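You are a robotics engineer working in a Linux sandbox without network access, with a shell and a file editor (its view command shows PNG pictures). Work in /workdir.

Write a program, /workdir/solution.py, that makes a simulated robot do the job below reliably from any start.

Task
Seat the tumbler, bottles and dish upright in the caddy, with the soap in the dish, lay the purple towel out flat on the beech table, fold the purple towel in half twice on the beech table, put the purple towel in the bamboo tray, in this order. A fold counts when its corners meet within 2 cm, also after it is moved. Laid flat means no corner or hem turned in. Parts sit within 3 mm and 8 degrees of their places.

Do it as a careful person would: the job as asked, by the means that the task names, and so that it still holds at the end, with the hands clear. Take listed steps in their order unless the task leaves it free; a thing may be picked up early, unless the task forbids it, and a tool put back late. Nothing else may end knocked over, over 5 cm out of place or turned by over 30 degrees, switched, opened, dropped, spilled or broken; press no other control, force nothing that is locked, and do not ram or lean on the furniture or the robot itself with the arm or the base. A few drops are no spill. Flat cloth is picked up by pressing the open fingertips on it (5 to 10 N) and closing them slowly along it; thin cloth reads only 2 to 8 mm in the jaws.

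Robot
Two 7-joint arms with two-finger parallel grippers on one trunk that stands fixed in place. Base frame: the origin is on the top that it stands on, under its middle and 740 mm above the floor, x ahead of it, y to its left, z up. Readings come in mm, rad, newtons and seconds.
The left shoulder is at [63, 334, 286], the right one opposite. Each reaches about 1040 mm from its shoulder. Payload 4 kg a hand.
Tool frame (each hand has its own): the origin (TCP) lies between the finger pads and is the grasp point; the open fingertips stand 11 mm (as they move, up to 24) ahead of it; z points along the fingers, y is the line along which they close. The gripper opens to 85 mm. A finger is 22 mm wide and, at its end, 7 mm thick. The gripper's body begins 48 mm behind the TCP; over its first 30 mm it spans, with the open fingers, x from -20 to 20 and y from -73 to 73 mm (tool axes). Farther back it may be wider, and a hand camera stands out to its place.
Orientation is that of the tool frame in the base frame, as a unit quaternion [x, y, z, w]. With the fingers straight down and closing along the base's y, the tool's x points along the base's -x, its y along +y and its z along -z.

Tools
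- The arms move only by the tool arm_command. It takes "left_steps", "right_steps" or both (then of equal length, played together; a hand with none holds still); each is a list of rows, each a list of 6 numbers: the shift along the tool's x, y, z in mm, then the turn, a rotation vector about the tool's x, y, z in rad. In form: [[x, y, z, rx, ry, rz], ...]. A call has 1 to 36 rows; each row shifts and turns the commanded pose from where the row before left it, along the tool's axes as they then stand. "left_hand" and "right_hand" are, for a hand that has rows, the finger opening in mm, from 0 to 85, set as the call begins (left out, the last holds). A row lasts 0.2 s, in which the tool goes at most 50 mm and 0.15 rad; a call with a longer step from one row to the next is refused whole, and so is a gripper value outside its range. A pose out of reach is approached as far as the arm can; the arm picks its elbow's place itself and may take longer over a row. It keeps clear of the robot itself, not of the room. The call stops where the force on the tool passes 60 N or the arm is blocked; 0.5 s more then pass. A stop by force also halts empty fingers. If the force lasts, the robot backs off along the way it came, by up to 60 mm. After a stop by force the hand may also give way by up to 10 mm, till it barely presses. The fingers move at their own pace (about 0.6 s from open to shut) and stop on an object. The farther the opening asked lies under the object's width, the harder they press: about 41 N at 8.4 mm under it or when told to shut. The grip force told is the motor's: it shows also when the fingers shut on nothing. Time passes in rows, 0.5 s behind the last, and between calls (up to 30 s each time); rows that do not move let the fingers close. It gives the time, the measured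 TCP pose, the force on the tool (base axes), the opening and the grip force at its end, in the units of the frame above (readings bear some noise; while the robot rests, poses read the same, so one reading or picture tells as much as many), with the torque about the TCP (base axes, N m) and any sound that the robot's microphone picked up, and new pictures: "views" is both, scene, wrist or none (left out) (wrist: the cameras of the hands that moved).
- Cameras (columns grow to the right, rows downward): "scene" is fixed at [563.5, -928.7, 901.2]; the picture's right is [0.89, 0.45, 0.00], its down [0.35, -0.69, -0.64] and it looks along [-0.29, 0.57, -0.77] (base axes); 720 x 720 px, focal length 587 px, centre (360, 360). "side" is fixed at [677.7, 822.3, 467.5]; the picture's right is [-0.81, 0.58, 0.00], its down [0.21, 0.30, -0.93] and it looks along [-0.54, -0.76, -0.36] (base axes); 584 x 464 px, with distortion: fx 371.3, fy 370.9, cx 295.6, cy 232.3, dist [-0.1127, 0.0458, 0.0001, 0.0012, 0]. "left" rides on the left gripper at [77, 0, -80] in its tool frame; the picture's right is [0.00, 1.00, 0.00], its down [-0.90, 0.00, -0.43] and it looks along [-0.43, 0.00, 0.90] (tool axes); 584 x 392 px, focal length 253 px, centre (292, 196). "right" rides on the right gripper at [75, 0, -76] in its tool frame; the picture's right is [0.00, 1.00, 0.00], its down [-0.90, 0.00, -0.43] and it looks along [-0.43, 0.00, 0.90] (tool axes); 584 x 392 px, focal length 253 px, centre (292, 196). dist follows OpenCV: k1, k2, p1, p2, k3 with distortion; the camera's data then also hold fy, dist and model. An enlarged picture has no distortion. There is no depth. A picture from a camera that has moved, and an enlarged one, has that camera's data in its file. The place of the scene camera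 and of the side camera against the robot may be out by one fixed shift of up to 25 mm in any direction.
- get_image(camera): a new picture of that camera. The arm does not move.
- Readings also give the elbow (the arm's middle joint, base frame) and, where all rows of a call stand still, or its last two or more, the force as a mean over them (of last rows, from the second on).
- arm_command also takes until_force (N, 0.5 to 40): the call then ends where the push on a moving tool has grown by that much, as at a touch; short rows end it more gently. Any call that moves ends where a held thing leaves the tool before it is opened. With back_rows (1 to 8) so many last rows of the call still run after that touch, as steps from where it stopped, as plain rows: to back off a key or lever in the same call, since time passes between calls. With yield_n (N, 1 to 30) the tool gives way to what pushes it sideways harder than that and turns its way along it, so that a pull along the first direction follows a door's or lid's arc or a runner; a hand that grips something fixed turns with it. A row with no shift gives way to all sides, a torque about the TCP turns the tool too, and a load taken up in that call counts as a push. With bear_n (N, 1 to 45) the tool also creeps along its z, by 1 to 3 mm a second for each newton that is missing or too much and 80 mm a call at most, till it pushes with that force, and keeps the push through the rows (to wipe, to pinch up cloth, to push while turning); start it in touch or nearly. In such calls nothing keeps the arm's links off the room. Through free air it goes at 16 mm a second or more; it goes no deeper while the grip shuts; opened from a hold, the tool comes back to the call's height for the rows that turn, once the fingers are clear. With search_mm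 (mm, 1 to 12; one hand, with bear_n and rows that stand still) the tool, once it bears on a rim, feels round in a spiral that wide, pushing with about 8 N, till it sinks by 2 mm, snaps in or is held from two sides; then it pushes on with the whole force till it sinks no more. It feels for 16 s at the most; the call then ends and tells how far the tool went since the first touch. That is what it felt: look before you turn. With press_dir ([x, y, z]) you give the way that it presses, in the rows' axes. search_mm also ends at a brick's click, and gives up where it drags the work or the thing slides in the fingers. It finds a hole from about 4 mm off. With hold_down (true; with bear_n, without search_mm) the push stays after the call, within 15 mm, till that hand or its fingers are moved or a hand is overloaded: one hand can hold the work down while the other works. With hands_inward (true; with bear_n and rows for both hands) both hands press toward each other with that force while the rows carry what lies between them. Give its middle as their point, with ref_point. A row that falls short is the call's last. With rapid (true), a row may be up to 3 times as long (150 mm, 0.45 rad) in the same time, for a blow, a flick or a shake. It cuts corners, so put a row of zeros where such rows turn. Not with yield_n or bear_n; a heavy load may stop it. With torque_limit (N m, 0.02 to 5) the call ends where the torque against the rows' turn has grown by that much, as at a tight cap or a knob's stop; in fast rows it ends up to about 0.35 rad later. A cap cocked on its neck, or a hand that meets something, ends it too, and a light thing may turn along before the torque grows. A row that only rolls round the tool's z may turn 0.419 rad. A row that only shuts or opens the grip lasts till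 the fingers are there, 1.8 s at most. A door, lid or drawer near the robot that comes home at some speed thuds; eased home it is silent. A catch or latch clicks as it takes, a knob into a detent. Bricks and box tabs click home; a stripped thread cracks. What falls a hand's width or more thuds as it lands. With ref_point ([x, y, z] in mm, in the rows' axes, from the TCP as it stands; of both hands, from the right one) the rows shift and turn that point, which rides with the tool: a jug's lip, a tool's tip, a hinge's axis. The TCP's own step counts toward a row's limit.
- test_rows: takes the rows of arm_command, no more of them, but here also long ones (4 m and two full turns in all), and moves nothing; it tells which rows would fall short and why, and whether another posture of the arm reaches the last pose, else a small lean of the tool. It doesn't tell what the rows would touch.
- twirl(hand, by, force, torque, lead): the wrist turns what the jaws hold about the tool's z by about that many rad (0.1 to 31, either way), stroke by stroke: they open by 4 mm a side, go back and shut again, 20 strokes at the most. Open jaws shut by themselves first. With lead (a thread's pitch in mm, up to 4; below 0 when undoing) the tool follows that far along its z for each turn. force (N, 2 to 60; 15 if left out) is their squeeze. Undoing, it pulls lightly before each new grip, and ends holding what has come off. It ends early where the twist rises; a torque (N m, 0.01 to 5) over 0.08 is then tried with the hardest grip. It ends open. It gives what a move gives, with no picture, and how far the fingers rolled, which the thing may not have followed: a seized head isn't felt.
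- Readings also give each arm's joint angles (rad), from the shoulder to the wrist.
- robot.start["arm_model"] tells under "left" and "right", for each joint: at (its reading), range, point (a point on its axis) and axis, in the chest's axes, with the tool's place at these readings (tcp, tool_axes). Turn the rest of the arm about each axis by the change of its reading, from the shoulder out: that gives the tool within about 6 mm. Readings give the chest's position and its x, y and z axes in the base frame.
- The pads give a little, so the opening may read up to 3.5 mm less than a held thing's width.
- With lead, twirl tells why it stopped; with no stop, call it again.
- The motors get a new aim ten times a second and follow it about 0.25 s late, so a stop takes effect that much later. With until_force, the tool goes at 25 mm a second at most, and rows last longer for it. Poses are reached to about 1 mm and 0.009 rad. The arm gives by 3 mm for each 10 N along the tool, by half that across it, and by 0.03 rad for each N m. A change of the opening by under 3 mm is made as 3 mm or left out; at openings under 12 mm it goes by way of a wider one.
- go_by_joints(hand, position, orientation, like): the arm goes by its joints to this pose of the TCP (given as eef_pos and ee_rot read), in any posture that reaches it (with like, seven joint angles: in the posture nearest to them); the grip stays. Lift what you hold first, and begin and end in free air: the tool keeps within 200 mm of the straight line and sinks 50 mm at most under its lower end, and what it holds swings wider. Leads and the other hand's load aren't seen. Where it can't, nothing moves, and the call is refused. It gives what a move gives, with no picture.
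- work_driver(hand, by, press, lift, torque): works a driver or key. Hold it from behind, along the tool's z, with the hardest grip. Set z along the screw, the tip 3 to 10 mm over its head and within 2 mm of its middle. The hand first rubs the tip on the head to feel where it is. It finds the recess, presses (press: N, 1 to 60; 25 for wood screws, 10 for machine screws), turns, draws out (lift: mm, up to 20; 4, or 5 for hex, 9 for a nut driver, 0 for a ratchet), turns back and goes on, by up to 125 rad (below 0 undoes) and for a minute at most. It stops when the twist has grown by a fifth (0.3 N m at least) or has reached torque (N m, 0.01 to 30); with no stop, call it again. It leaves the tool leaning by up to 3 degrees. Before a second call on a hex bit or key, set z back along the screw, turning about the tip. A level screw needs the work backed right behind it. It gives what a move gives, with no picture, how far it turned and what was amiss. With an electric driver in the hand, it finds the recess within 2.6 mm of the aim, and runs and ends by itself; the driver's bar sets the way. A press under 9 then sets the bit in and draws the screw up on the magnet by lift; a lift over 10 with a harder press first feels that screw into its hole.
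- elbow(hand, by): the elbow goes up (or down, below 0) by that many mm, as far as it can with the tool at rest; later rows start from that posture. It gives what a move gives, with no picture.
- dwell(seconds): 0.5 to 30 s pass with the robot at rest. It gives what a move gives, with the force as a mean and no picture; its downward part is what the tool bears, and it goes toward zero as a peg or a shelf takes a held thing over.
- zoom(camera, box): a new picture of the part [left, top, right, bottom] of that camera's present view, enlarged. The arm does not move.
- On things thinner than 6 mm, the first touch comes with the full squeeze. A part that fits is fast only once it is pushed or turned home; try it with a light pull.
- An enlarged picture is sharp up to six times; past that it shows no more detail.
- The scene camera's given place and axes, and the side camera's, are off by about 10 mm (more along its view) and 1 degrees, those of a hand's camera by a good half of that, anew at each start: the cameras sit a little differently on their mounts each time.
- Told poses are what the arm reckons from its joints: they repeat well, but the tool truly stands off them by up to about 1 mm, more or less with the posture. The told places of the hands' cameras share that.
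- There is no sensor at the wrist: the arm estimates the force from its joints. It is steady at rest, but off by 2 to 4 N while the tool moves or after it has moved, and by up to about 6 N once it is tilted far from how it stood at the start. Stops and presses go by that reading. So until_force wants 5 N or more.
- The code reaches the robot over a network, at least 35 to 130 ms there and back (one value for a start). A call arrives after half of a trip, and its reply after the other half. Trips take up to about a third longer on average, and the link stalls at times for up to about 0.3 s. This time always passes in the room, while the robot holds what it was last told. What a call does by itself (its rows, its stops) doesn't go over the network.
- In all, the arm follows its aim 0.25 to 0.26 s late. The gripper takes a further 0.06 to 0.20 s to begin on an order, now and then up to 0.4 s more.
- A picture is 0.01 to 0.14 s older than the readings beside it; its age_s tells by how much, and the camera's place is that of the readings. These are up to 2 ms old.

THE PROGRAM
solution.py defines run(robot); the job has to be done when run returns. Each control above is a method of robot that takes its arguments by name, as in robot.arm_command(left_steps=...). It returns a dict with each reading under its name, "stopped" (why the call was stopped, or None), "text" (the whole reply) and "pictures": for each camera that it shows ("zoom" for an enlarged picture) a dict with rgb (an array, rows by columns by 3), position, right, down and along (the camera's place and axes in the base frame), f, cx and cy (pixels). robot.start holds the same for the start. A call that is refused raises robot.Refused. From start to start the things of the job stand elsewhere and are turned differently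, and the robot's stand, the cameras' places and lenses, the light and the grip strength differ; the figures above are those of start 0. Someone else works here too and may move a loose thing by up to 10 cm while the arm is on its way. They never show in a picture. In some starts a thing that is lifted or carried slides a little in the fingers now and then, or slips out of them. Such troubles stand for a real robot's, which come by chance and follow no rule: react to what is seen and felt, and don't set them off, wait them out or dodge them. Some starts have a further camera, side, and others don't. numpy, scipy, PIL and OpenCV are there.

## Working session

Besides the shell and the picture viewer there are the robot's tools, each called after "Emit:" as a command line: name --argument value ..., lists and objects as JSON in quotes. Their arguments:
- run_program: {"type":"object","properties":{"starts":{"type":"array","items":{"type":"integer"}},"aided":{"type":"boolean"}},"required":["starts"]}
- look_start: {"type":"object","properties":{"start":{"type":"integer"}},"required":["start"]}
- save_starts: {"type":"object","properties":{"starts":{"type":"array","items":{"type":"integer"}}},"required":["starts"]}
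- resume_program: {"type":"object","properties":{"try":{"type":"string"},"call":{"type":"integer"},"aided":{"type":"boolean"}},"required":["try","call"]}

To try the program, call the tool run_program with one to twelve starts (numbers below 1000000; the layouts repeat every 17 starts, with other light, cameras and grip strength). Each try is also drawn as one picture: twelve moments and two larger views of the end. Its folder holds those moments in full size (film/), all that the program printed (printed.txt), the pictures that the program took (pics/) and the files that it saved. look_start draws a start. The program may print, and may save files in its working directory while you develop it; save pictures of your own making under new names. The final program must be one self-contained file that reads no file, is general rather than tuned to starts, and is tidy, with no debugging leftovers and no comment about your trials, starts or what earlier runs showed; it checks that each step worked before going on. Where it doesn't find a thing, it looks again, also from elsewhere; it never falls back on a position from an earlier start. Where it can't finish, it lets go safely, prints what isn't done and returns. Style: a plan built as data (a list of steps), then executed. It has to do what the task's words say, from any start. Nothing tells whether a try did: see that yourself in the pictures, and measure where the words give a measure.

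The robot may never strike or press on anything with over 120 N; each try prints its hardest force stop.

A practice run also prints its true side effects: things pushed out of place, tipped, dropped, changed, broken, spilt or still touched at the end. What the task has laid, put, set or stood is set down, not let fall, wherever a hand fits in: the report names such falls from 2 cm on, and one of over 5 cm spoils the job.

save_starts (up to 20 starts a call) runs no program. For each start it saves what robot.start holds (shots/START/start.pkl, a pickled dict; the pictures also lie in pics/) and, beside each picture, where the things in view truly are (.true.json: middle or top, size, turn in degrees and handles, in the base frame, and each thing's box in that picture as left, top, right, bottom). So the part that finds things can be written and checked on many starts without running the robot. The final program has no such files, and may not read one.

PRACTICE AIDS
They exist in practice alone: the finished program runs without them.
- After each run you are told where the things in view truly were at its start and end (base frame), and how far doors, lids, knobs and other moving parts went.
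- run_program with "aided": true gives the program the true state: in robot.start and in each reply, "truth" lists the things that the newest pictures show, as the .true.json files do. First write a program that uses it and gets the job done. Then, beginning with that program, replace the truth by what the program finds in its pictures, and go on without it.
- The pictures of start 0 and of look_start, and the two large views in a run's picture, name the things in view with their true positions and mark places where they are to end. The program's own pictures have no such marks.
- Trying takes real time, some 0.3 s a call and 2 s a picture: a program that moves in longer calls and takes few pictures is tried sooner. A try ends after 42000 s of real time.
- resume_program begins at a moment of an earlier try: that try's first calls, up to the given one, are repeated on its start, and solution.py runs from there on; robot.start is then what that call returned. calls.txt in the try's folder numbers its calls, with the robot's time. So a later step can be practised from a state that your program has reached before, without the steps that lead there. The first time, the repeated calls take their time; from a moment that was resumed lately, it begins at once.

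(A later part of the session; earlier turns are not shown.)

```bash
cd /workdir; cat dev/p1_core.py
```

```text
"""Fills the bathroom caddy, then spreads the towel, folds it twice and puts it in the tray.

Lengths are in mm and angles in degrees, in the robot's base frame.
"""
from collections import namedtuple
from itertools import combinations, product

import cv2
import numpy as np
from scipy import ndimage
from scipy.optimize import least_squares
from scipy.spatial.transform import Rotation

LEFT, RIGHT = 'left', 'right'
HANDS = (LEFT, RIGHT)
OTHER = {LEFT: RIGHT, RIGHT: LEFT}
SIDE = {LEFT: 1, RIGHT: -1}
SHOULDER = {LEFT: np.array([60., 330., 286.]), RIGHT: np.array([60., -330., 286.])}
UPPER_ARM, FOREARM, WRIST_TO_TCP = 420.8, 314.3, 309.5
WIDE_OPEN = 85
TABLE_FRONT = 570.
TOOL_DOWN = np.diag([-1., 1., -1.])
UP = np.array([0., 0., 1.])
CUBE = np.array(list(product((-1., 1.), repeat=3)))


class Trouble(Exception):
    """A step did not work as it should."""


# ---------------------------------------------------------------- geometry

def wrap(angle):
    return (angle + 180) % 360 - 180


def direction(angle):
    return np.array([np.cos(np.radians(angle)), np.sin(np.radians(angle))])


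def bearing(vector):
    return np.degrees(np.arctan2(vector[1], vector[0]))


def length(vector):
    return np.linalg.norm(vector, axis=-1)


def unit(vector):
    return vector / np.maximum(length(vector), 1e-9)[..., None]


def across(vector):
    """The plane vector turned a quarter turn to the left."""
    return np.stack([-vector[..., 1], vector[..., 0]], axis=-1)


def cross(a, b):
    return a[..., 0] * b[..., 1] - a[..., 1] * b[..., 0]


def turn(vector):
    return Rotation.from_rotvec(vector, degrees=True).as_matrix()


def tool_axes(yaw, lean=(0., 0.)):
    return turn([lean[1], -lean[0], 0]) @ turn([0, 0, yaw]) @ TOOL_DOWN


class Pose(namedtuple('Pose', 'position yaw lean', defaults=[(0., 0.)])):
    """A tool pose. The hand camera looks the way of `yaw`; the fingers point down,
    tipped toward the plane vector `lean` by that vector's length in degrees."""

    @property
    def axes(self):
        return tool_axes(self.yaw, self.lean)


def pose_of(position, axes):
    lean = np.degrees(np.arccos(np.clip(-axes[2, 2], -1, 1))) * unit(axes[:2, 2])
    upright = turn([lean[1], -lean[0], 0]).T @ axes
    return Pose(np.array(position, float), bearing(-upright[:, 0]), lean)


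def finger_reach(opening):
    """How far the fingertips stand ahead of the TCP."""
    return np.sqrt(3266 - (opening / 2 - 5.5) ** 2) - 32.9


def heading(hand, position):
    return bearing(np.asarray(position[:2]) - SHOULDER[hand][:2])


def wrist_twist(hand, position, yaw):
    """About the last joint's angle; the joint cannot pass half a turn."""
    return wrap(yaw - heading(hand, position) - 180)


def between(hand, first, last, count):
    """Evenly spaced poses from one to another, with the wrist turning the way that it can."""
    ends = [[*p.position, heading(hand, p.position) + 180 + wrist_twist(hand, p.position, p.yaw), *p.lean] for p in (first, last)]
    return [Pose(q[:3], q[3], q[4:]) for q in np.linspace(*ends, count)]


def easier_yaw(hand, position, yaw):
    """Of the two yaws with the same closing line, the one that twists the wrist less."""
    return min((yaw, yaw + 180), key=lambda y: abs(wrist_twist(hand, position, y)))


def elbow_and_wrist(hand, position, axes):
    """Where these joints are with the elbow up."""
    wrist = position - WRIST_TO_TCP * axes[:, 2] - SHOULDER[hand]
    span = np.clip(length(wrist), 110, 734)
    slope = (np.arctan2(length(wrist[:2]), wrist[2])
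             - np.arccos((UPPER_ARM ** 2 + span ** 2 - FOREARM ** 2) / (2 * UPPER_ARM * span)))
    return SHOULDER[hand] + UPPER_ARM * np.r_[np.sin(slope) * unit(wrist[:2]), np.cos(slope)], SHOULDER[hand] + wrist


def last_joint(hand, pose):
    """The last joint's angle, also for a leaning tool."""
    elbow, wrist = elbow_and_wrist(hand, pose.position, pose.axes)
    return bearing((wrist - elbow) @ pose.axes)


def reach_margin(hand, position, axes):
    """Positive where the arm takes this pose with ease and its elbow stays over the table."""
    elbow, wrist = elbow_and_wrist(hand, position, axes)
    span, radius = length(wrist - SHOULDER[hand]), length((wrist - SHOULDER[hand])[:2])
    bend = np.degrees(np.arccos(np.clip(unit(wrist - elbow) @ axes[:, 2], -1, 1)))
    return min(span - 265, 705 - span, 3 * (110 - bend), elbow[0] + 80, radius - 70)


def balls(start, end, radius):
    """A rod as a row of balls (x, y, z, radius)."""
    count = int(length(np.subtract(end, start)) / radius) + 2
    return np.column_stack([np.linspace(start, end, count), np.full(count, float(radius))])


def gap(these, those):
    return np.min(length(these[:, None, :3] - those[:, :3]) - these[:, None, 3] - those[:, 3])


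HAND_BODY = np.vstack([
    balls((0, 0, -310), (0, 0, -115), 46),      # wrist
    balls((0, -50, -70), (0, 50, -70), 22),     # knuckles
    balls((-45, 0, -85), (-45, 0, -115), 20),   # cable box
    balls((45, 0, -110), (80, 0, -88), 19),     # camera
    balls((62, -32, -152), (62, 32, -152), 24)])
HAND_SHAPE = np.vstack([HAND_BODY, balls((0, 0, -50), (0, 0, 10), 16)])
TRUNK_SHAPE = np.vstack([
    balls((0, 0, 0), (0, 0, 900), 18), balls((0, 0, 0), (0, 0, 30), 46), balls((-90, 0, 108), (45, 0, 108), 26),
    *[balls(shoulder * (1, 1, 0), shoulder, 52) for shoulder in SHOULDER.values()]])


def hand_shape(position, axes):
    return np.column_stack([position + HAND_SHAPE[:, :3] @ axes.T, HAND_SHAPE[:, 3]])


def arm_shape(hand, position, axes):
    elbow, wrist = elbow_and_wrist(hand, position, axes)
    return np.vstack([balls(SHOULDER[hand], elbow, 50), balls(elbow, wrist, 46), hand_shape(position, axes)])


def arms_gap(poses):
    return gap(*(arm_shape(hand, poses[hand].position, poses[hand].axes) for hand in HANDS))


# ---------------------------------------------------------------- the arms

class Arms:
    """Motion and readings."""

    def __init__(self, robot):
        self.robot = robot
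        self.state = dict(robot.start)
        self.lenses = {hand: self._lens(hand) for hand in HANDS}
        self.table_colour = {hand: np.zeros(3) for hand in HANDS}
        self.obstacles = TRUNK_SHAPE

    def call(self, name, **arguments):
        try:
            reply = getattr(self.robot, name)(**arguments)
        except self.robot.Refused as refusal:
            raise Trouble(f'{name} was refused: {refusal}') from refusal
        self.state.update(reply)
        return reply

    def position(self, hand):
        return np.array(self.state[f'{hand}_eef_pos'], float)

    def axes(self, hand):
        return Rotation.from_quat(self.state[f'{hand}_ee_rot']).as_matrix()

    def pose(self, hand):
        return pose_of(self.position(hand), self.axes(hand))

    def poses(self):
        return {hand: self.pose(hand) for hand in HANDS}

    def opening(self, hand):
        return self.state[f'{hand}_opening']

    def force(self, hand):
        return np.array(self.state[f'{hand}_contact_force'], float)

    def reachable(self, hand, point, yaw, along=None, lean=(0., 0.), ahead=0.):
        """The pose with the point so far ahead of the TCP, and the least further lean (along a line) that it needs."""
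        lines = [direction(heading(hand, point)), direction(0)] if along is None else [along]
        for tip, line in product(sorted(range(-45, 76, 3), key=abs), lines):
            axes = tool_axes(yaw, lean + tip * line)
            position = np.asarray(point, float) - ahead * axes[:, 2]
            if reach_margin(hand, position, axes) > 0 and gap(hand_shape(position, axes), self.obstacles) > 10:
                return Pose(position, yaw, lean + tip * line)
        raise Trouble(f'the {hand} hand cannot reach {np.round(point)}')

    def shifted(self, hand, shift):
        pose = self.pose(hand)
        return self.reachable(hand, pose.position + shift, pose.yaw, lean=pose.lean)

    def at_height(self, hand, height):
        pose = self.pose(hand)
        return self.reachable(hand, (*pose.position[:2], height), pose.yaw)

    def in_the_open(self, hand, height):
        """The pose at this height over the hand, brought out from between the arms' bases and off the other hand."""
        x, _, z = self.position(hand)
        return self.shifted(hand, (max(250 - x, 0), 60 * SIDE[hand] * (arms_gap(self.poses()) < 80), height - z))

    def _waypoints(self, hand, poses):
        """The present pose and the given ones as vectors, each yaw wound into the wrist's range."""
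        here = self.pose(hand)
        joint = -SIDE[hand] * np.degrees(self.state[f'{hand}_joint angles'][6])
        twists = [joint + wrap(wrist_twist(hand, here.position, here.yaw) - joint)]
        for previous, pose in zip([here] + poses, poses):
            twist = wrist_twist(hand, pose.position, pose.yaw)
            if abs(wrap(pose.yaw - previous.yaw)) < 1:
                twist = twists[-1] + wrap(twist - twists[-1])
            twists.append(twist)
        return np.array([[*pose.position, heading(hand, pose.position) + 180 + twist, *pose.lean]
                         for pose, twist in zip([here] + poses, twists)])

    def _check_way(self, tracks):
        """Refuses a move that would bring a hand against an obstacle, or the arms against each other."""
        gaps = []
        for moment in zip(*tracks.values()):
            poses = self.poses() | dict(zip(tracks, moment))
            gaps.append([arms_gap(poses)] + [gap(hand_shape(p.position, p.axes), self.obstacles) for p in moment])
        if np.any(np.min(gaps, axis=0) < np.minimum(gaps[0], 0) - 2):
            raise Trouble('the way is not clear')

    def raise_elbow(self, hand):
        """Brings an elbow that has wandered back to where the clearance checks take it to be."""
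        elbow, _ = elbow_and_wrist(hand, self.position(hand), self.axes(hand))
        if length(elbow - self.state[f'{hand}_elbow']) > 90:
            self.call('elbow', hand=hand, by=float(elbow[2] - self.state[f'{hand}_elbow'][2] + 10))

    def move(self, paths, step=45., swing=8., openings=None, rest=0, **options):
        """Takes each hand through its poses. Returns whether a touch that was asked for ended the move."""
        paths = {hand: path if isinstance(path, list) else [path] for hand, path in paths.items()}
        points = {hand: self._waypoints(hand, path) for hand, path in paths.items()}
        legs = np.array([np.diff(p, axis=0) for p in points.values()])
        counts = np.ceil(np.maximum(length(legs[..., :3]) / step, 1.03 * length(legs[..., 3:]) / swing).max(axis=0))
        times = np.concatenate([[0]] + [i + np.arange(1, n + 1) / n for i, n in enumerate(np.maximum(counts, 1))])
        tracks, rows = {}, {}
        for hand, p in points.items():
            line = np.array([np.interp(times, np.arange(len(p)), column) for column in p.T]).T
            track = tracks[hand] = [Pose(q[:3], q[3], q[4:]) for q in line]
            rows[hand] = [[*(a.axes.T @ (b.position - a.position)), *Rotation.from_matrix(a.axes.T @ b.axes).as_rotvec()]
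                          for a, b in zip(track, track[1:])] + [[0.] * 6] * rest
        self._check_way(tracks)
        options.update({f'{hand}_hand': float(np.clip(width, 0, WIDE_OPEN)) for hand, width in (openings or {}).items()})
        for first in range(0, len(times) - 1 + rest, 36):
            part = {f'{hand}_steps': np.array(r[first:first + 36]).tolist() for hand, r in rows.items()}
            stopped = self.call('arm_command', **part, **options)['stopped']
            if stopped and 'until_force' in options and 'left the tool' not in stopped:
                return True
            if stopped:
                raise Trouble(stopped)
        for hand, p in points.items():
            if length(self.position(hand) - p[-1, :3]) > 20:
                raise Trouble(f'the {hand} hand fell short of {np.round(p[-1, :3])}')
            if p[-1, 2] > 200:
                self.raise_elbow(hand)
        return False

    def straighten(self, hand):
        """Brings an arm that hangs free back into its usual posture if its joints have wandered from that."""
        joints, here = np.array(self.state[f'{hand}_joint angles']), self.pose(hand)
        flipped = joints[5] < 0 or abs(joints[4]) > 2.2
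        if flipped:
            here = Pose(np.r_[here.position[:2], max(here.position[2], 320.)], heading(hand, here.position) + 180)
            joints[4:] = 0., 1.5, 0.
        if flipped or abs(joints[2]) > 0.85:
            elbow, wrist = elbow_and_wrist(hand, here.position, here.axes)
            upper, fore = unit(elbow - SHOULDER[hand]), unit(wrist - elbow)
            facing = heading(hand, wrist)
            joints[:4] = -SIDE[hand] * np.radians(facing), np.arcsin(upper[:2] @ direction(facing)), 0., np.arccos(upper @ fore)
            self.call('go_by_joints', hand=hand, position=here.position.tolist(),
                      orientation=Rotation.from_matrix(here.axes).as_quat().tolist(), like=joints.tolist())

    def grip(self, openings, rows=1, **options):
        for hand, width in openings.items():
            options.update({f'{hand}_hand': float(np.clip(width, 0, WIDE_OPEN)), f'{hand}_steps': [[0.] * 6] * rows})
        return self.call('arm_command', **options)

    def view(self, hand, points=None):
        """A picture from a hand's camera, enlarged to the given points if there are any."""
        if points is None:
            picture = self.call('get_image', camera=hand)['pictures'][hand]
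        else:
            lens = self.lenses[hand]
            pixels = np.clip(lens.pixel((points - self.position(hand)) @ self.axes(hand)), 0, lens.size)
            half = lens.size / 2 * np.clip(np.max((np.ptp(pixels, axis=0) + 16) / lens.size), 0.2, 1)
            middle = np.clip((pixels.min(axis=0) + pixels.max(axis=0)) / 2, half, lens.size - half)
            box = np.round(np.r_[middle - half, middle + half]).astype(int).tolist()
            picture = self.call('zoom', camera=hand, box=box)['pictures']['zoom']
        return View(picture, self.axes(hand), self.lenses[hand].fix, self.table_colour[hand])

    def _lens(self, hand):
        """The first view of a hand's camera, put into the tool's frame."""
        picture, axes = dict(self.state['pictures'][hand]), self.axes(hand)
        picture['position'] = picture['position'] - self.position(hand)
        picture.update({key: np.dot(picture[key], axes) for key in ('position', 'right', 'down', 'along')})
        return View(picture, np.eye(3), np.zeros(6))

    def calibrate(self, centres):
        """Turns each hand about its camera, finds how the camera sits on its mount, and returns the views."""
        views = {hand: [] for hand in centres}
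        for spin, tip in ((-85, 0), (0, 20), (0, -20), (85, 0)):
            poses = {}
            for hand, centre in centres.items():
                yaw = heading(hand, centre) + 180 + SIDE[hand] * spin
                lean = tip * across(direction(yaw)) - 8 * direction(yaw)
                poses[hand] = Pose(centre - tool_axes(yaw, lean) @ self.lenses[hand].origin, yaw, lean)
            self.move(poses, openings={hand: WIDE_OPEN for hand in centres}, rest=1)
            for hand in centres:
                views[hand].append(self.view(hand))
        for hand, centre in centres.items():
            self.lenses[hand].refit(align(views[hand], centre[:2]))
            self.table_colour[hand] += table_colour(views[hand], centre[:2])
        return views


# ---------------------------------------------------------------- pictures

class View:
    """A picture with its camera; `fix` is the camera's shift and turn on its mount."""

    def __init__(self, picture, mount, fix, table=(0., 0., 0.)):
        self.table_colour, self._tinted = table, {}
        self.rgb = np.asarray(picture['rgb'])
        self.focal = float(picture['f'])
        self.centre = np.array([picture['cx'], picture['cy']], float) - 0.5
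        self.size = np.array(self.rgb.shape[1::-1])
        self.mount = mount
        self.hidden = np.zeros(self.rgb.shape[:2], np.uint8)
        self.told_origin = np.array(picture['position'], float)
        told = np.array([picture['right'], picture['down'], picture['along']], float).T
        self.told_axes = Rotation.from_matrix(told).as_matrix()
        self.refit(fix)

    def refit(self, fix):
        self.fix = fix
        self.origin = self.told_origin + self.mount @ fix[:3]
        self.axes = turn(self.mount @ fix[3:]) @ self.told_axes

    def pixel(self, points):
        local = (np.asarray(points) - self.origin) @ self.axes
        return self.centre + self.focal * local[..., :2] / np.maximum(local[..., 2:], 1.)

    def ray(self, pixels):
        flat = (np.asarray(pixels, float) - self.centre) / self.focal
        return unit(flat @ self.axes[:, :2].T + self.axes[:, 2])

    def on_plane(self, pixels, height):
        ray = self.ray(pixels)
        return self.origin + ray * ((height - self.origin[2]) / np.minimum(ray[..., 2], -0.05))[..., None]

    def logs(self, blur=0.8):
        """The logarithms of red, green and blue."""
        return np.moveaxis(np.log(cv2.GaussianBlur(self.rgb.astype(np.float32), (0, 0), blur) + 8), 2, 0)

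    def tinted(self, tint):
        """The weighted sum of the colours' logarithms, less that of the table."""
        if tuple(tint) not in self._tinted:
            self._tinted[tuple(tint)] = np.float32(np.tensordot(tint, self.logs(), 1) - np.dot(tint, self.table_colour))
        return self._tinted[tuple(tint)]

    def hide(self, shapes):
        """Marks as hidden what lies behind some convex shapes, each given by its points."""
        for points in shapes:
            cv2.fillConvexPoly(self.hidden, cv2.convexHull(np.int32(np.clip(self.pixel(points), -9999, 9999))), 1)

    def clear(self, pixels, margin=3):
        """Which pixels lie in the picture and are not hidden, as by the camera's own open fingers."""
        column, row = np.moveaxis(np.clip(pixels, 0, self.size - 1).astype(int), -1, 0)
        inside = np.all((pixels >= margin) & (pixels < self.size - margin), axis=-1) & (self.hidden[row, column] == 0)
        in_tool = self.ray(pixels) @ self.mount
        ahead, aside = -in_tool[..., 0] / in_tool[..., 2], np.abs(in_tool[..., 1] / in_tool[..., 2])
        return inside & (ahead < np.where(aside < 0.36, 1.25, 0.66))


def sample(image, pixels):
    pixels = np.asarray(pixels)
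    return ndimage.map_coordinates(image, [pixels[..., 1], pixels[..., 0]], order=1, mode='nearest')


def lifted(points, height):
    """Plane points as points in space at the given height."""
    points = np.asarray(points, float)
    return np.concatenate([points, np.full(points.shape[:-1] + (1,), float(height))], axis=-1)



def table_colour(views, middle):
    """The logarithms of red, green and blue on the table, which is most of what is bright round a spot."""
    spots = lifted(middle + np.stack(np.meshgrid(*[np.arange(-210, 211, 10)] * 2), axis=-1), 0)
    logs = np.hstack([[sample(log, pixels[view.clear(pixels)]) for log in view.logs()]
                      for view, pixels in ((view, view.pixel(spots)) for view in views)])
    return np.median(logs[:, logs[0] > np.median(logs[0])], axis=1)


def align(views, middle):
    """The camera's shift and turn on its mount that make views from one spot agree; the views take it on."""
    xs, ys = np.arange(middle[0] - 260, TABLE_FRONT + 20, 1.5), middle[1] + np.arange(-260, 260, 1.5)
    grid = lifted(np.stack(np.meshgrid(xs, ys), axis=-1), 8)
    greys = [view.logs(0.6).mean(axis=0) for view in views]
    clear = [ndimage.binary_erosion(view.clear(view.pixel(grid)), iterations=12)[::3, ::3] for view in views]
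    usual = np.array([5, 5, 5, 0.5, 0.5, 0.5])

    def mismatch(fix, blur):
        plans = []
        for view, grey in zip(views, greys):
            view.refit(fix * usual)
            plan = cv2.remap(grey, view.pixel(grid).astype(np.float32), None, cv2.INTER_CUBIC, None, cv2.BORDER_REPLICATE)
            plans.append((cv2.GaussianBlur(plan, (0, 0), blur) - cv2.GaussianBlur(plan, (0, 0), 2.5 * blur))[::3, ::3])
        return np.concatenate([40 * (plans[i] - plans[j])[clear[i] & clear[j]]
                               for i, j in combinations(range(len(views)), 2)] + [fix])

    fix = np.zeros(6)
    for blur in (6, 6, 6, 3, 3, 3, 1.5, 1.5, 1.2, 1.2):
        errors = mismatch(fix, blur)
        slopes = np.column_stack([(mismatch(fix + step, blur) - errors) / 0.1 for step in 0.1 * np.eye(6)])
        weights = 1 / np.sqrt(1 + errors ** 2)
        fix -= np.linalg.lstsq(slopes * weights[:, None], errors * weights, rcond=None)[0]
    for view in views:
        view.refit(fix * usual)
    return fix * usual
```

```bash
cd /workdir; cat dev/p2a_see.py
```

```text
# ---------------------------------------------------------------- seeing the caddy and its parts

def loop(size, corner, height, at=(0., 0.)):
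    """Points round a level rectangle with rounded corners."""
    ways = direction(np.arange(3.75, 360, 7.5)).T
    return lifted(np.sign(ways) * (np.divide(size, 2) - corner) + corner * ways + at, height)


def ring(diameter, height, at=(0., 0.)):
    return loop((diameter, diameter), diameter / 2, height, at)


# A convex piece of a thing. Its tint weighs the logarithms of red, green and blue against the table's and is at
# least `least` on the piece. A piece with a `ridge` is a bright rim that wide, and not a filled shape.
Piece = namedtuple('Piece', 'points tint least ridge', defaults=[0.])
# A kind of thing, with the origin in the middle of its foot.
Kind = namedtuple('Kind', 'name size corner pieces')

WHITENESS, BRIGHTNESS = (-0.25, 0, 1), (0.5, 0.5, 0)
SMALL_RINGS, BIG_RING, DISH_SEAT = [(-25.6, 16.), (10.4, -16.), (46.4, 16.)], (105.2, 0.), (-94.2, 0.)
PLATE, DISH_FLOOR = 12., 5.

CADDY = Kind('caddy', (290, 74, 32), 2, [
    Piece(ring(59.8, 30, BIG_RING), BRIGHTNESS, -0.7, 3.),
    *[Piece(ring(35.5, 32, at), BRIGHTNESS, -0.7, 3.) for at in SMALL_RINGS],
    Piece(loop((81.8, 59.9), 0.5, 22, DISH_SEAT), BRIGHTNESS, -0.7, 3.5)])
TRAY = Kind('tray', (300, 200, 35), 2, [Piece(loop((294, 194), 3, 35), BRIGHTNESS, -0.7, 5.)])
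TUMBLER = Kind('tumbler', (54, 54, 88), 27, [
    Piece(np.vstack([ring(51, 0), ring(54, 2), ring(54, 86.5)]), (-1, 0.6, 0.4), 0.2),
    Piece(ring(48, 87), (0, -0.6, -0.4), 0.3)])
BOTTLE = Kind('bottle', (30, 30, 82), 15, [
    Piece(np.vstack([ring(26, 0), ring(30, 2), ring(30, 61), ring(23, 66)]), (1.2, -0.5, -0.6), 0.25),
    Piece(np.vstack([ring(20, 66), ring(20, 82)]), WHITENESS, 0.05)])
DISH = Kind('dish', (76, 54, 18), 8, [
    Piece(np.vstack([loop((76, 54), 8, 17), loop((74, 52), 7, 18)]), WHITENESS, 0.15)])
SOAP = Kind('soap', (58, 38, 28), 4, [
    Piece(np.vstack([loop((58 - 2 * inset, 38 - 2 * inset), 4.1 - inset, z)
                     for inset, z in ((4, 0), (1.2, 1.2), (0, 4), (0, 24), (1.2, 26.8), (4, 28))]), (1, -1.7, 0.8), 0.14)])


class Thing(namedtuple('Thing', 'kind position axes sunk', defaults=[-1.])):
    """A thing of some kind where it is; up to the height `sunk` it is hidden in a seat."""

    def place(self, points):
        return self.position + np.asarray(points, float) @ self.axes.T

    @property
    def points(self):
        return self.place(np.vstack([piece.points for piece in self.kind.pieces]))

    @property
    def showing(self):
        points = np.vstack([piece.points for piece in self.kind.pieces])
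        return self.place(np.maximum(points, (-np.inf, -np.inf, self.sunk)))

    @property
    def middle(self):
        return self.place((0, 0, self.kind.size[2] / 2))

    @property
    def tilt(self):
        return np.degrees(np.arccos(np.clip(self.axes[2, 2], -1, 1)))

    def moved(self, shift, rotation, pivot):
        return self._replace(position=pivot + shift + rotation @ (self.position - pivot), axes=rotation @ self.axes)

    def distance(self, points):
        """How far points lie from the upright prism that holds the thing."""
        local = np.abs((points - self.middle) @ self.axes) - np.divide(self.kind.size, 2)
        aside = length(np.maximum(local[..., :2] + self.kind.corner, 0)) - self.kind.corner
        return np.hypot(np.maximum(aside, 0), np.maximum(local[..., 2], 0))


def contour(view, thing, piece, count=64):
    """Points of a piece, in the thing's frame, that lie on its outline in a view, and the outward normals there."""
    pixels = view.pixel(thing.place(piece.points))
    order = cv2.convexHull(pixels.astype(np.float32), returnPoints=False)[:, 0]
    order = np.r_[order, order[0]]
    sides = np.diff(pixels[order], axis=0)
    arc = np.r_[0, np.cumsum(length(sides))]
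    spots = (np.arange(count) + 0.5) / count * arc[-1]
    points = np.column_stack([np.interp(spots, arc, column) for column in piece.points[order].T])
    return points, -across(unit(sides[np.searchsorted(arc, spots) - 1]))


def find_edges(view, thing, piece, reach):
    """Looks for a piece's outline within `reach` mm. Returns the points in view, their normals (over the error to be
    expected), the pixels where they show, and whether they do."""
    points, normals = contour(view, thing, piece)
    pixels = view.pixel(thing.place(points))
    shown = view.clear(pixels) & (points[:, 2] > thing.sunk)
    points, normals, pixels = points[shown], normals[shown], pixels[shown]
    scale = view.focal / length(thing.place(piece.points.mean(axis=0)) - view.origin)
    offsets = np.linspace(-1, 1, 25) * reach * scale
    width = max(1.3, offsets[1] - offsets[0], piece.ridge * scale)
    image = view.tinted(piece.tint)

    def profile(shift):
        return sample(image, pixels[:, None] + (offsets + shift)[:, None] * normals[:, None])

    if piece.ridge:
        inside = np.mean([profile(shift * width) for shift in (-0.35, -0.12, 0.12, 0.35)], axis=0)
        outside = [profile(shift * width) for shift in (-1, 1)]
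        contrast = np.where(inside > np.max(outside, axis=0) - 0.08, inside - np.mean(outside, axis=0), 0)
    else:
        inside = profile(-width)
        contrast = inside - profile(width)
    contrast = np.where(inside > piece.least, contrast, 0)
    best = np.argmax(contrast * np.exp(-np.linspace(-0.7, 0.7, 25) ** 2), axis=1)
    peak = contrast[np.arange(len(best)), best]
    near = np.abs(offsets - offsets[best, None]) < 1.5 * width
    weights = np.maximum(contrast - 0.6 * peak[:, None], 0) * near + 1e-9 * near
    found = pixels + (weights @ offsets / weights.sum(axis=1))[:, None] * normals
    return points, normals / (0.3 + 0.3 * scale), found, (peak > 0.1) & (best > 0) & (best < 24)


def fit(thing, views, doubt=(10, 10, 10, 10, 10, 15), frame=None, reaches=(8, 5, 3, 2)):
    """Moves a thing till its edges lie on those in the views. Returns it and the share of its edges that then do.

    `doubt` tells how far it may well be shifted and turned, in a frame (origin, axes) that is else its own.
    Six further doubts let the views' camera shift and turn on its mount as well.
    """
    (pivot, axes), fix = frame or (thing.middle, thing.axes), views[0].fix

    def changed(change):
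        amounts = change * doubt
        for view in views if len(doubt) > 6 else ():
            view.refit(fix + amounts[6:])
        return thing.moved(axes @ amounts[:3], turn(axes @ amounts[3:6]), pivot)

    def misses(change):
        trial = changed(change)
        return np.concatenate([np.sum((view.pixel(trial.place(points)) - found) * normals, axis=1)
                               for view, (points, normals, found, _) in edges])

    change, steps = np.zeros(len(doubt)), np.eye(len(doubt))
    for reach in reaches:
        edges = [(view, find_edges(view, changed(change), piece, reach)) for view in views for piece in thing.kind.pieces]
        valid = np.concatenate([edge[3] for _, edge in edges])
        if valid.sum() < 20:
            return changed(0 * change), 0.
        for spread in (reach, reach / 2, reach / 2):
            errors = misses(change)
            slopes = np.column_stack([(misses(change + 0.01 * step) - errors) / 0.01 for step in steps])
            weighted = slopes.T * (0.15 * valid / (1 + (errors / spread) ** 2) ** 2)
            change -= np.linalg.solve(weighted @ slopes + steps, weighted @ errors + change)
    return changed(change), np.mean(valid & (np.abs(misses(change)) < 2))


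def colours(view):
    """Which pixels have the colour of each kind of part."""
    red, green, blue = (view.tinted(tint) for tint in np.eye(3))
    teal = green - red > 0.5
    pink = (red + blue - 2 * green > 0.17) & (red > -0.32) & (np.abs(blue - red - 0.13) < 0.21)
    white = (blue > 0.08) & (blue - red > 0.2) & ~teal
    orange = 2.3 * red - green - blue > 0.6
    filled = {name: ndimage.binary_fill_holes(ndimage.binary_closing(mask, iterations=2))
              for name, mask in ((TUMBLER.name, teal), (DISH.name, white), (BOTTLE.name, white | orange))}
    return filled | {SOAP.name: ndimage.binary_closing(pink, iterations=2)}


TABLE_GRID = np.stack(np.meshgrid(np.arange(-100., 600, 2), np.arange(-850., 500, 2)), axis=-1)


def patches(views, masks, height, least):
    """The middles and long ways of the patches at a height that fall within the mask in each view that shows them."""
    pixels = [view.pixel(lifted(TABLE_GRID, height)) for view in views]
    shown = np.array([view.clear(p) for view, p in zip(views, pixels)])
    within = np.array([cv2.remap(mask.astype(np.uint8), p.astype(np.float32), None, cv2.INTER_NEAREST) > 0
                       for mask, p in zip(masks, pixels)])
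    labels, _ = ndimage.label((shown.sum(axis=0) > 1) & np.all(within | ~shown, axis=0))
    for label in np.flatnonzero(4 * np.bincount(labels.ravel())[1:] > least) + 1:
        points = TABLE_GRID[labels == label]
        middle, sizes, angle = cv2.minAreaRect(points.astype(np.float32))
        if max(sizes) < 130:
            yield np.array(middle), angle + 90 * (sizes[1] > sizes[0])


# How the parts may rest: the kind, its turn about y, the height of the face that shows from above, its least area.
RESTS = [(TUMBLER, 0, 94, 900), (TUMBLER, 90, 35, 2000), (TUMBLER, -90, 35, 2000),
         (BOTTLE, 0, 89, 80), (BOTTLE, 90, 20, 1000), (BOTTLE, -90, 20, 1000), (DISH, 0, 24, 2200), (SOAP, 0, 33, 1000)]


def find_parts(views, rises):
    """The parts that the views show resting at these heights, each as it fits them best."""
    masks, found = [colours(view) for view in views], []
    for (kind, pitch, height, least), rise in product(RESTS, rises):
        for middle, yaw in patches(views, [mask[kind.name] for mask in masks], height + rise, least):
            axes = turn((0, 0, yaw)) @ turn((0, pitch, 0))
            centre = np.r_[middle, rise + (kind.size[1] / 2 + 2 if pitch else height - kind.size[2] / 2)]
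            found.append(fit(Thing(kind, centre - kind.size[2] / 2 * axes[:, 2], axes), views, reaches=(12, 8, 5, 3)))
    parts = []
    for part, share in sorted(found, key=lambda pair: -pair[1]):
        if DEBUG: DEBUG(part, share)
        if share > 0.45 and abs(part.tilt - 45) > 20 and not any(p.kind is part.kind and length(p.middle - part.middle) < 0.9 * part.kind.size[1] for p in parts):
            parts.append(part)
    return parts


def find_rims(kind, views):
    """The caddy or tray as it fits the views best, and how well: its bright rims are sought in a plan of the views."""
    plans = []
    for view in views:
        pixels = view.pixel(lifted(TABLE_GRID, kind.size[2] + 3))
        plan = cv2.remap(view.tinted(BRIGHTNESS), pixels.astype(np.float32), None, cv2.INTER_LINEAR)
        ridges = cv2.GaussianBlur(plan, (0, 0), 0.7) - cv2.GaussianBlur(plan, (0, 0), 2.2)
        plans.append(np.clip(ridges, -0.06, 0.06) * view.clear(pixels, 10))
    plan, guesses = np.mean(plans, axis=0).astype(np.float32), []
    for yaw in range(0, 360, 2):
        rims = np.zeros((181, 181), np.float32)
        for piece in kind.pieces[:4]:
            cv2.polylines(rims, [np.int32(8 * (piece.points @ turn((0, 0, yaw)).T + 180)[:, :2])], True, 1, shift=4)
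        _, score, _, (column, row) = cv2.minMaxLoc(cv2.filter2D(plan, -1, rims / rims.sum()))
        guesses.append((score, yaw, *TABLE_GRID[row, column]))
    return max((fit(Thing(kind, np.array([x, y, 3.]), turn((0, 0, yaw))), views, (8, 8, 4, 4, 2, 4))
                for _, yaw, x, y in sorted(guesses)[-3:]), key=lambda pair: pair[1])
DEBUG = None
```

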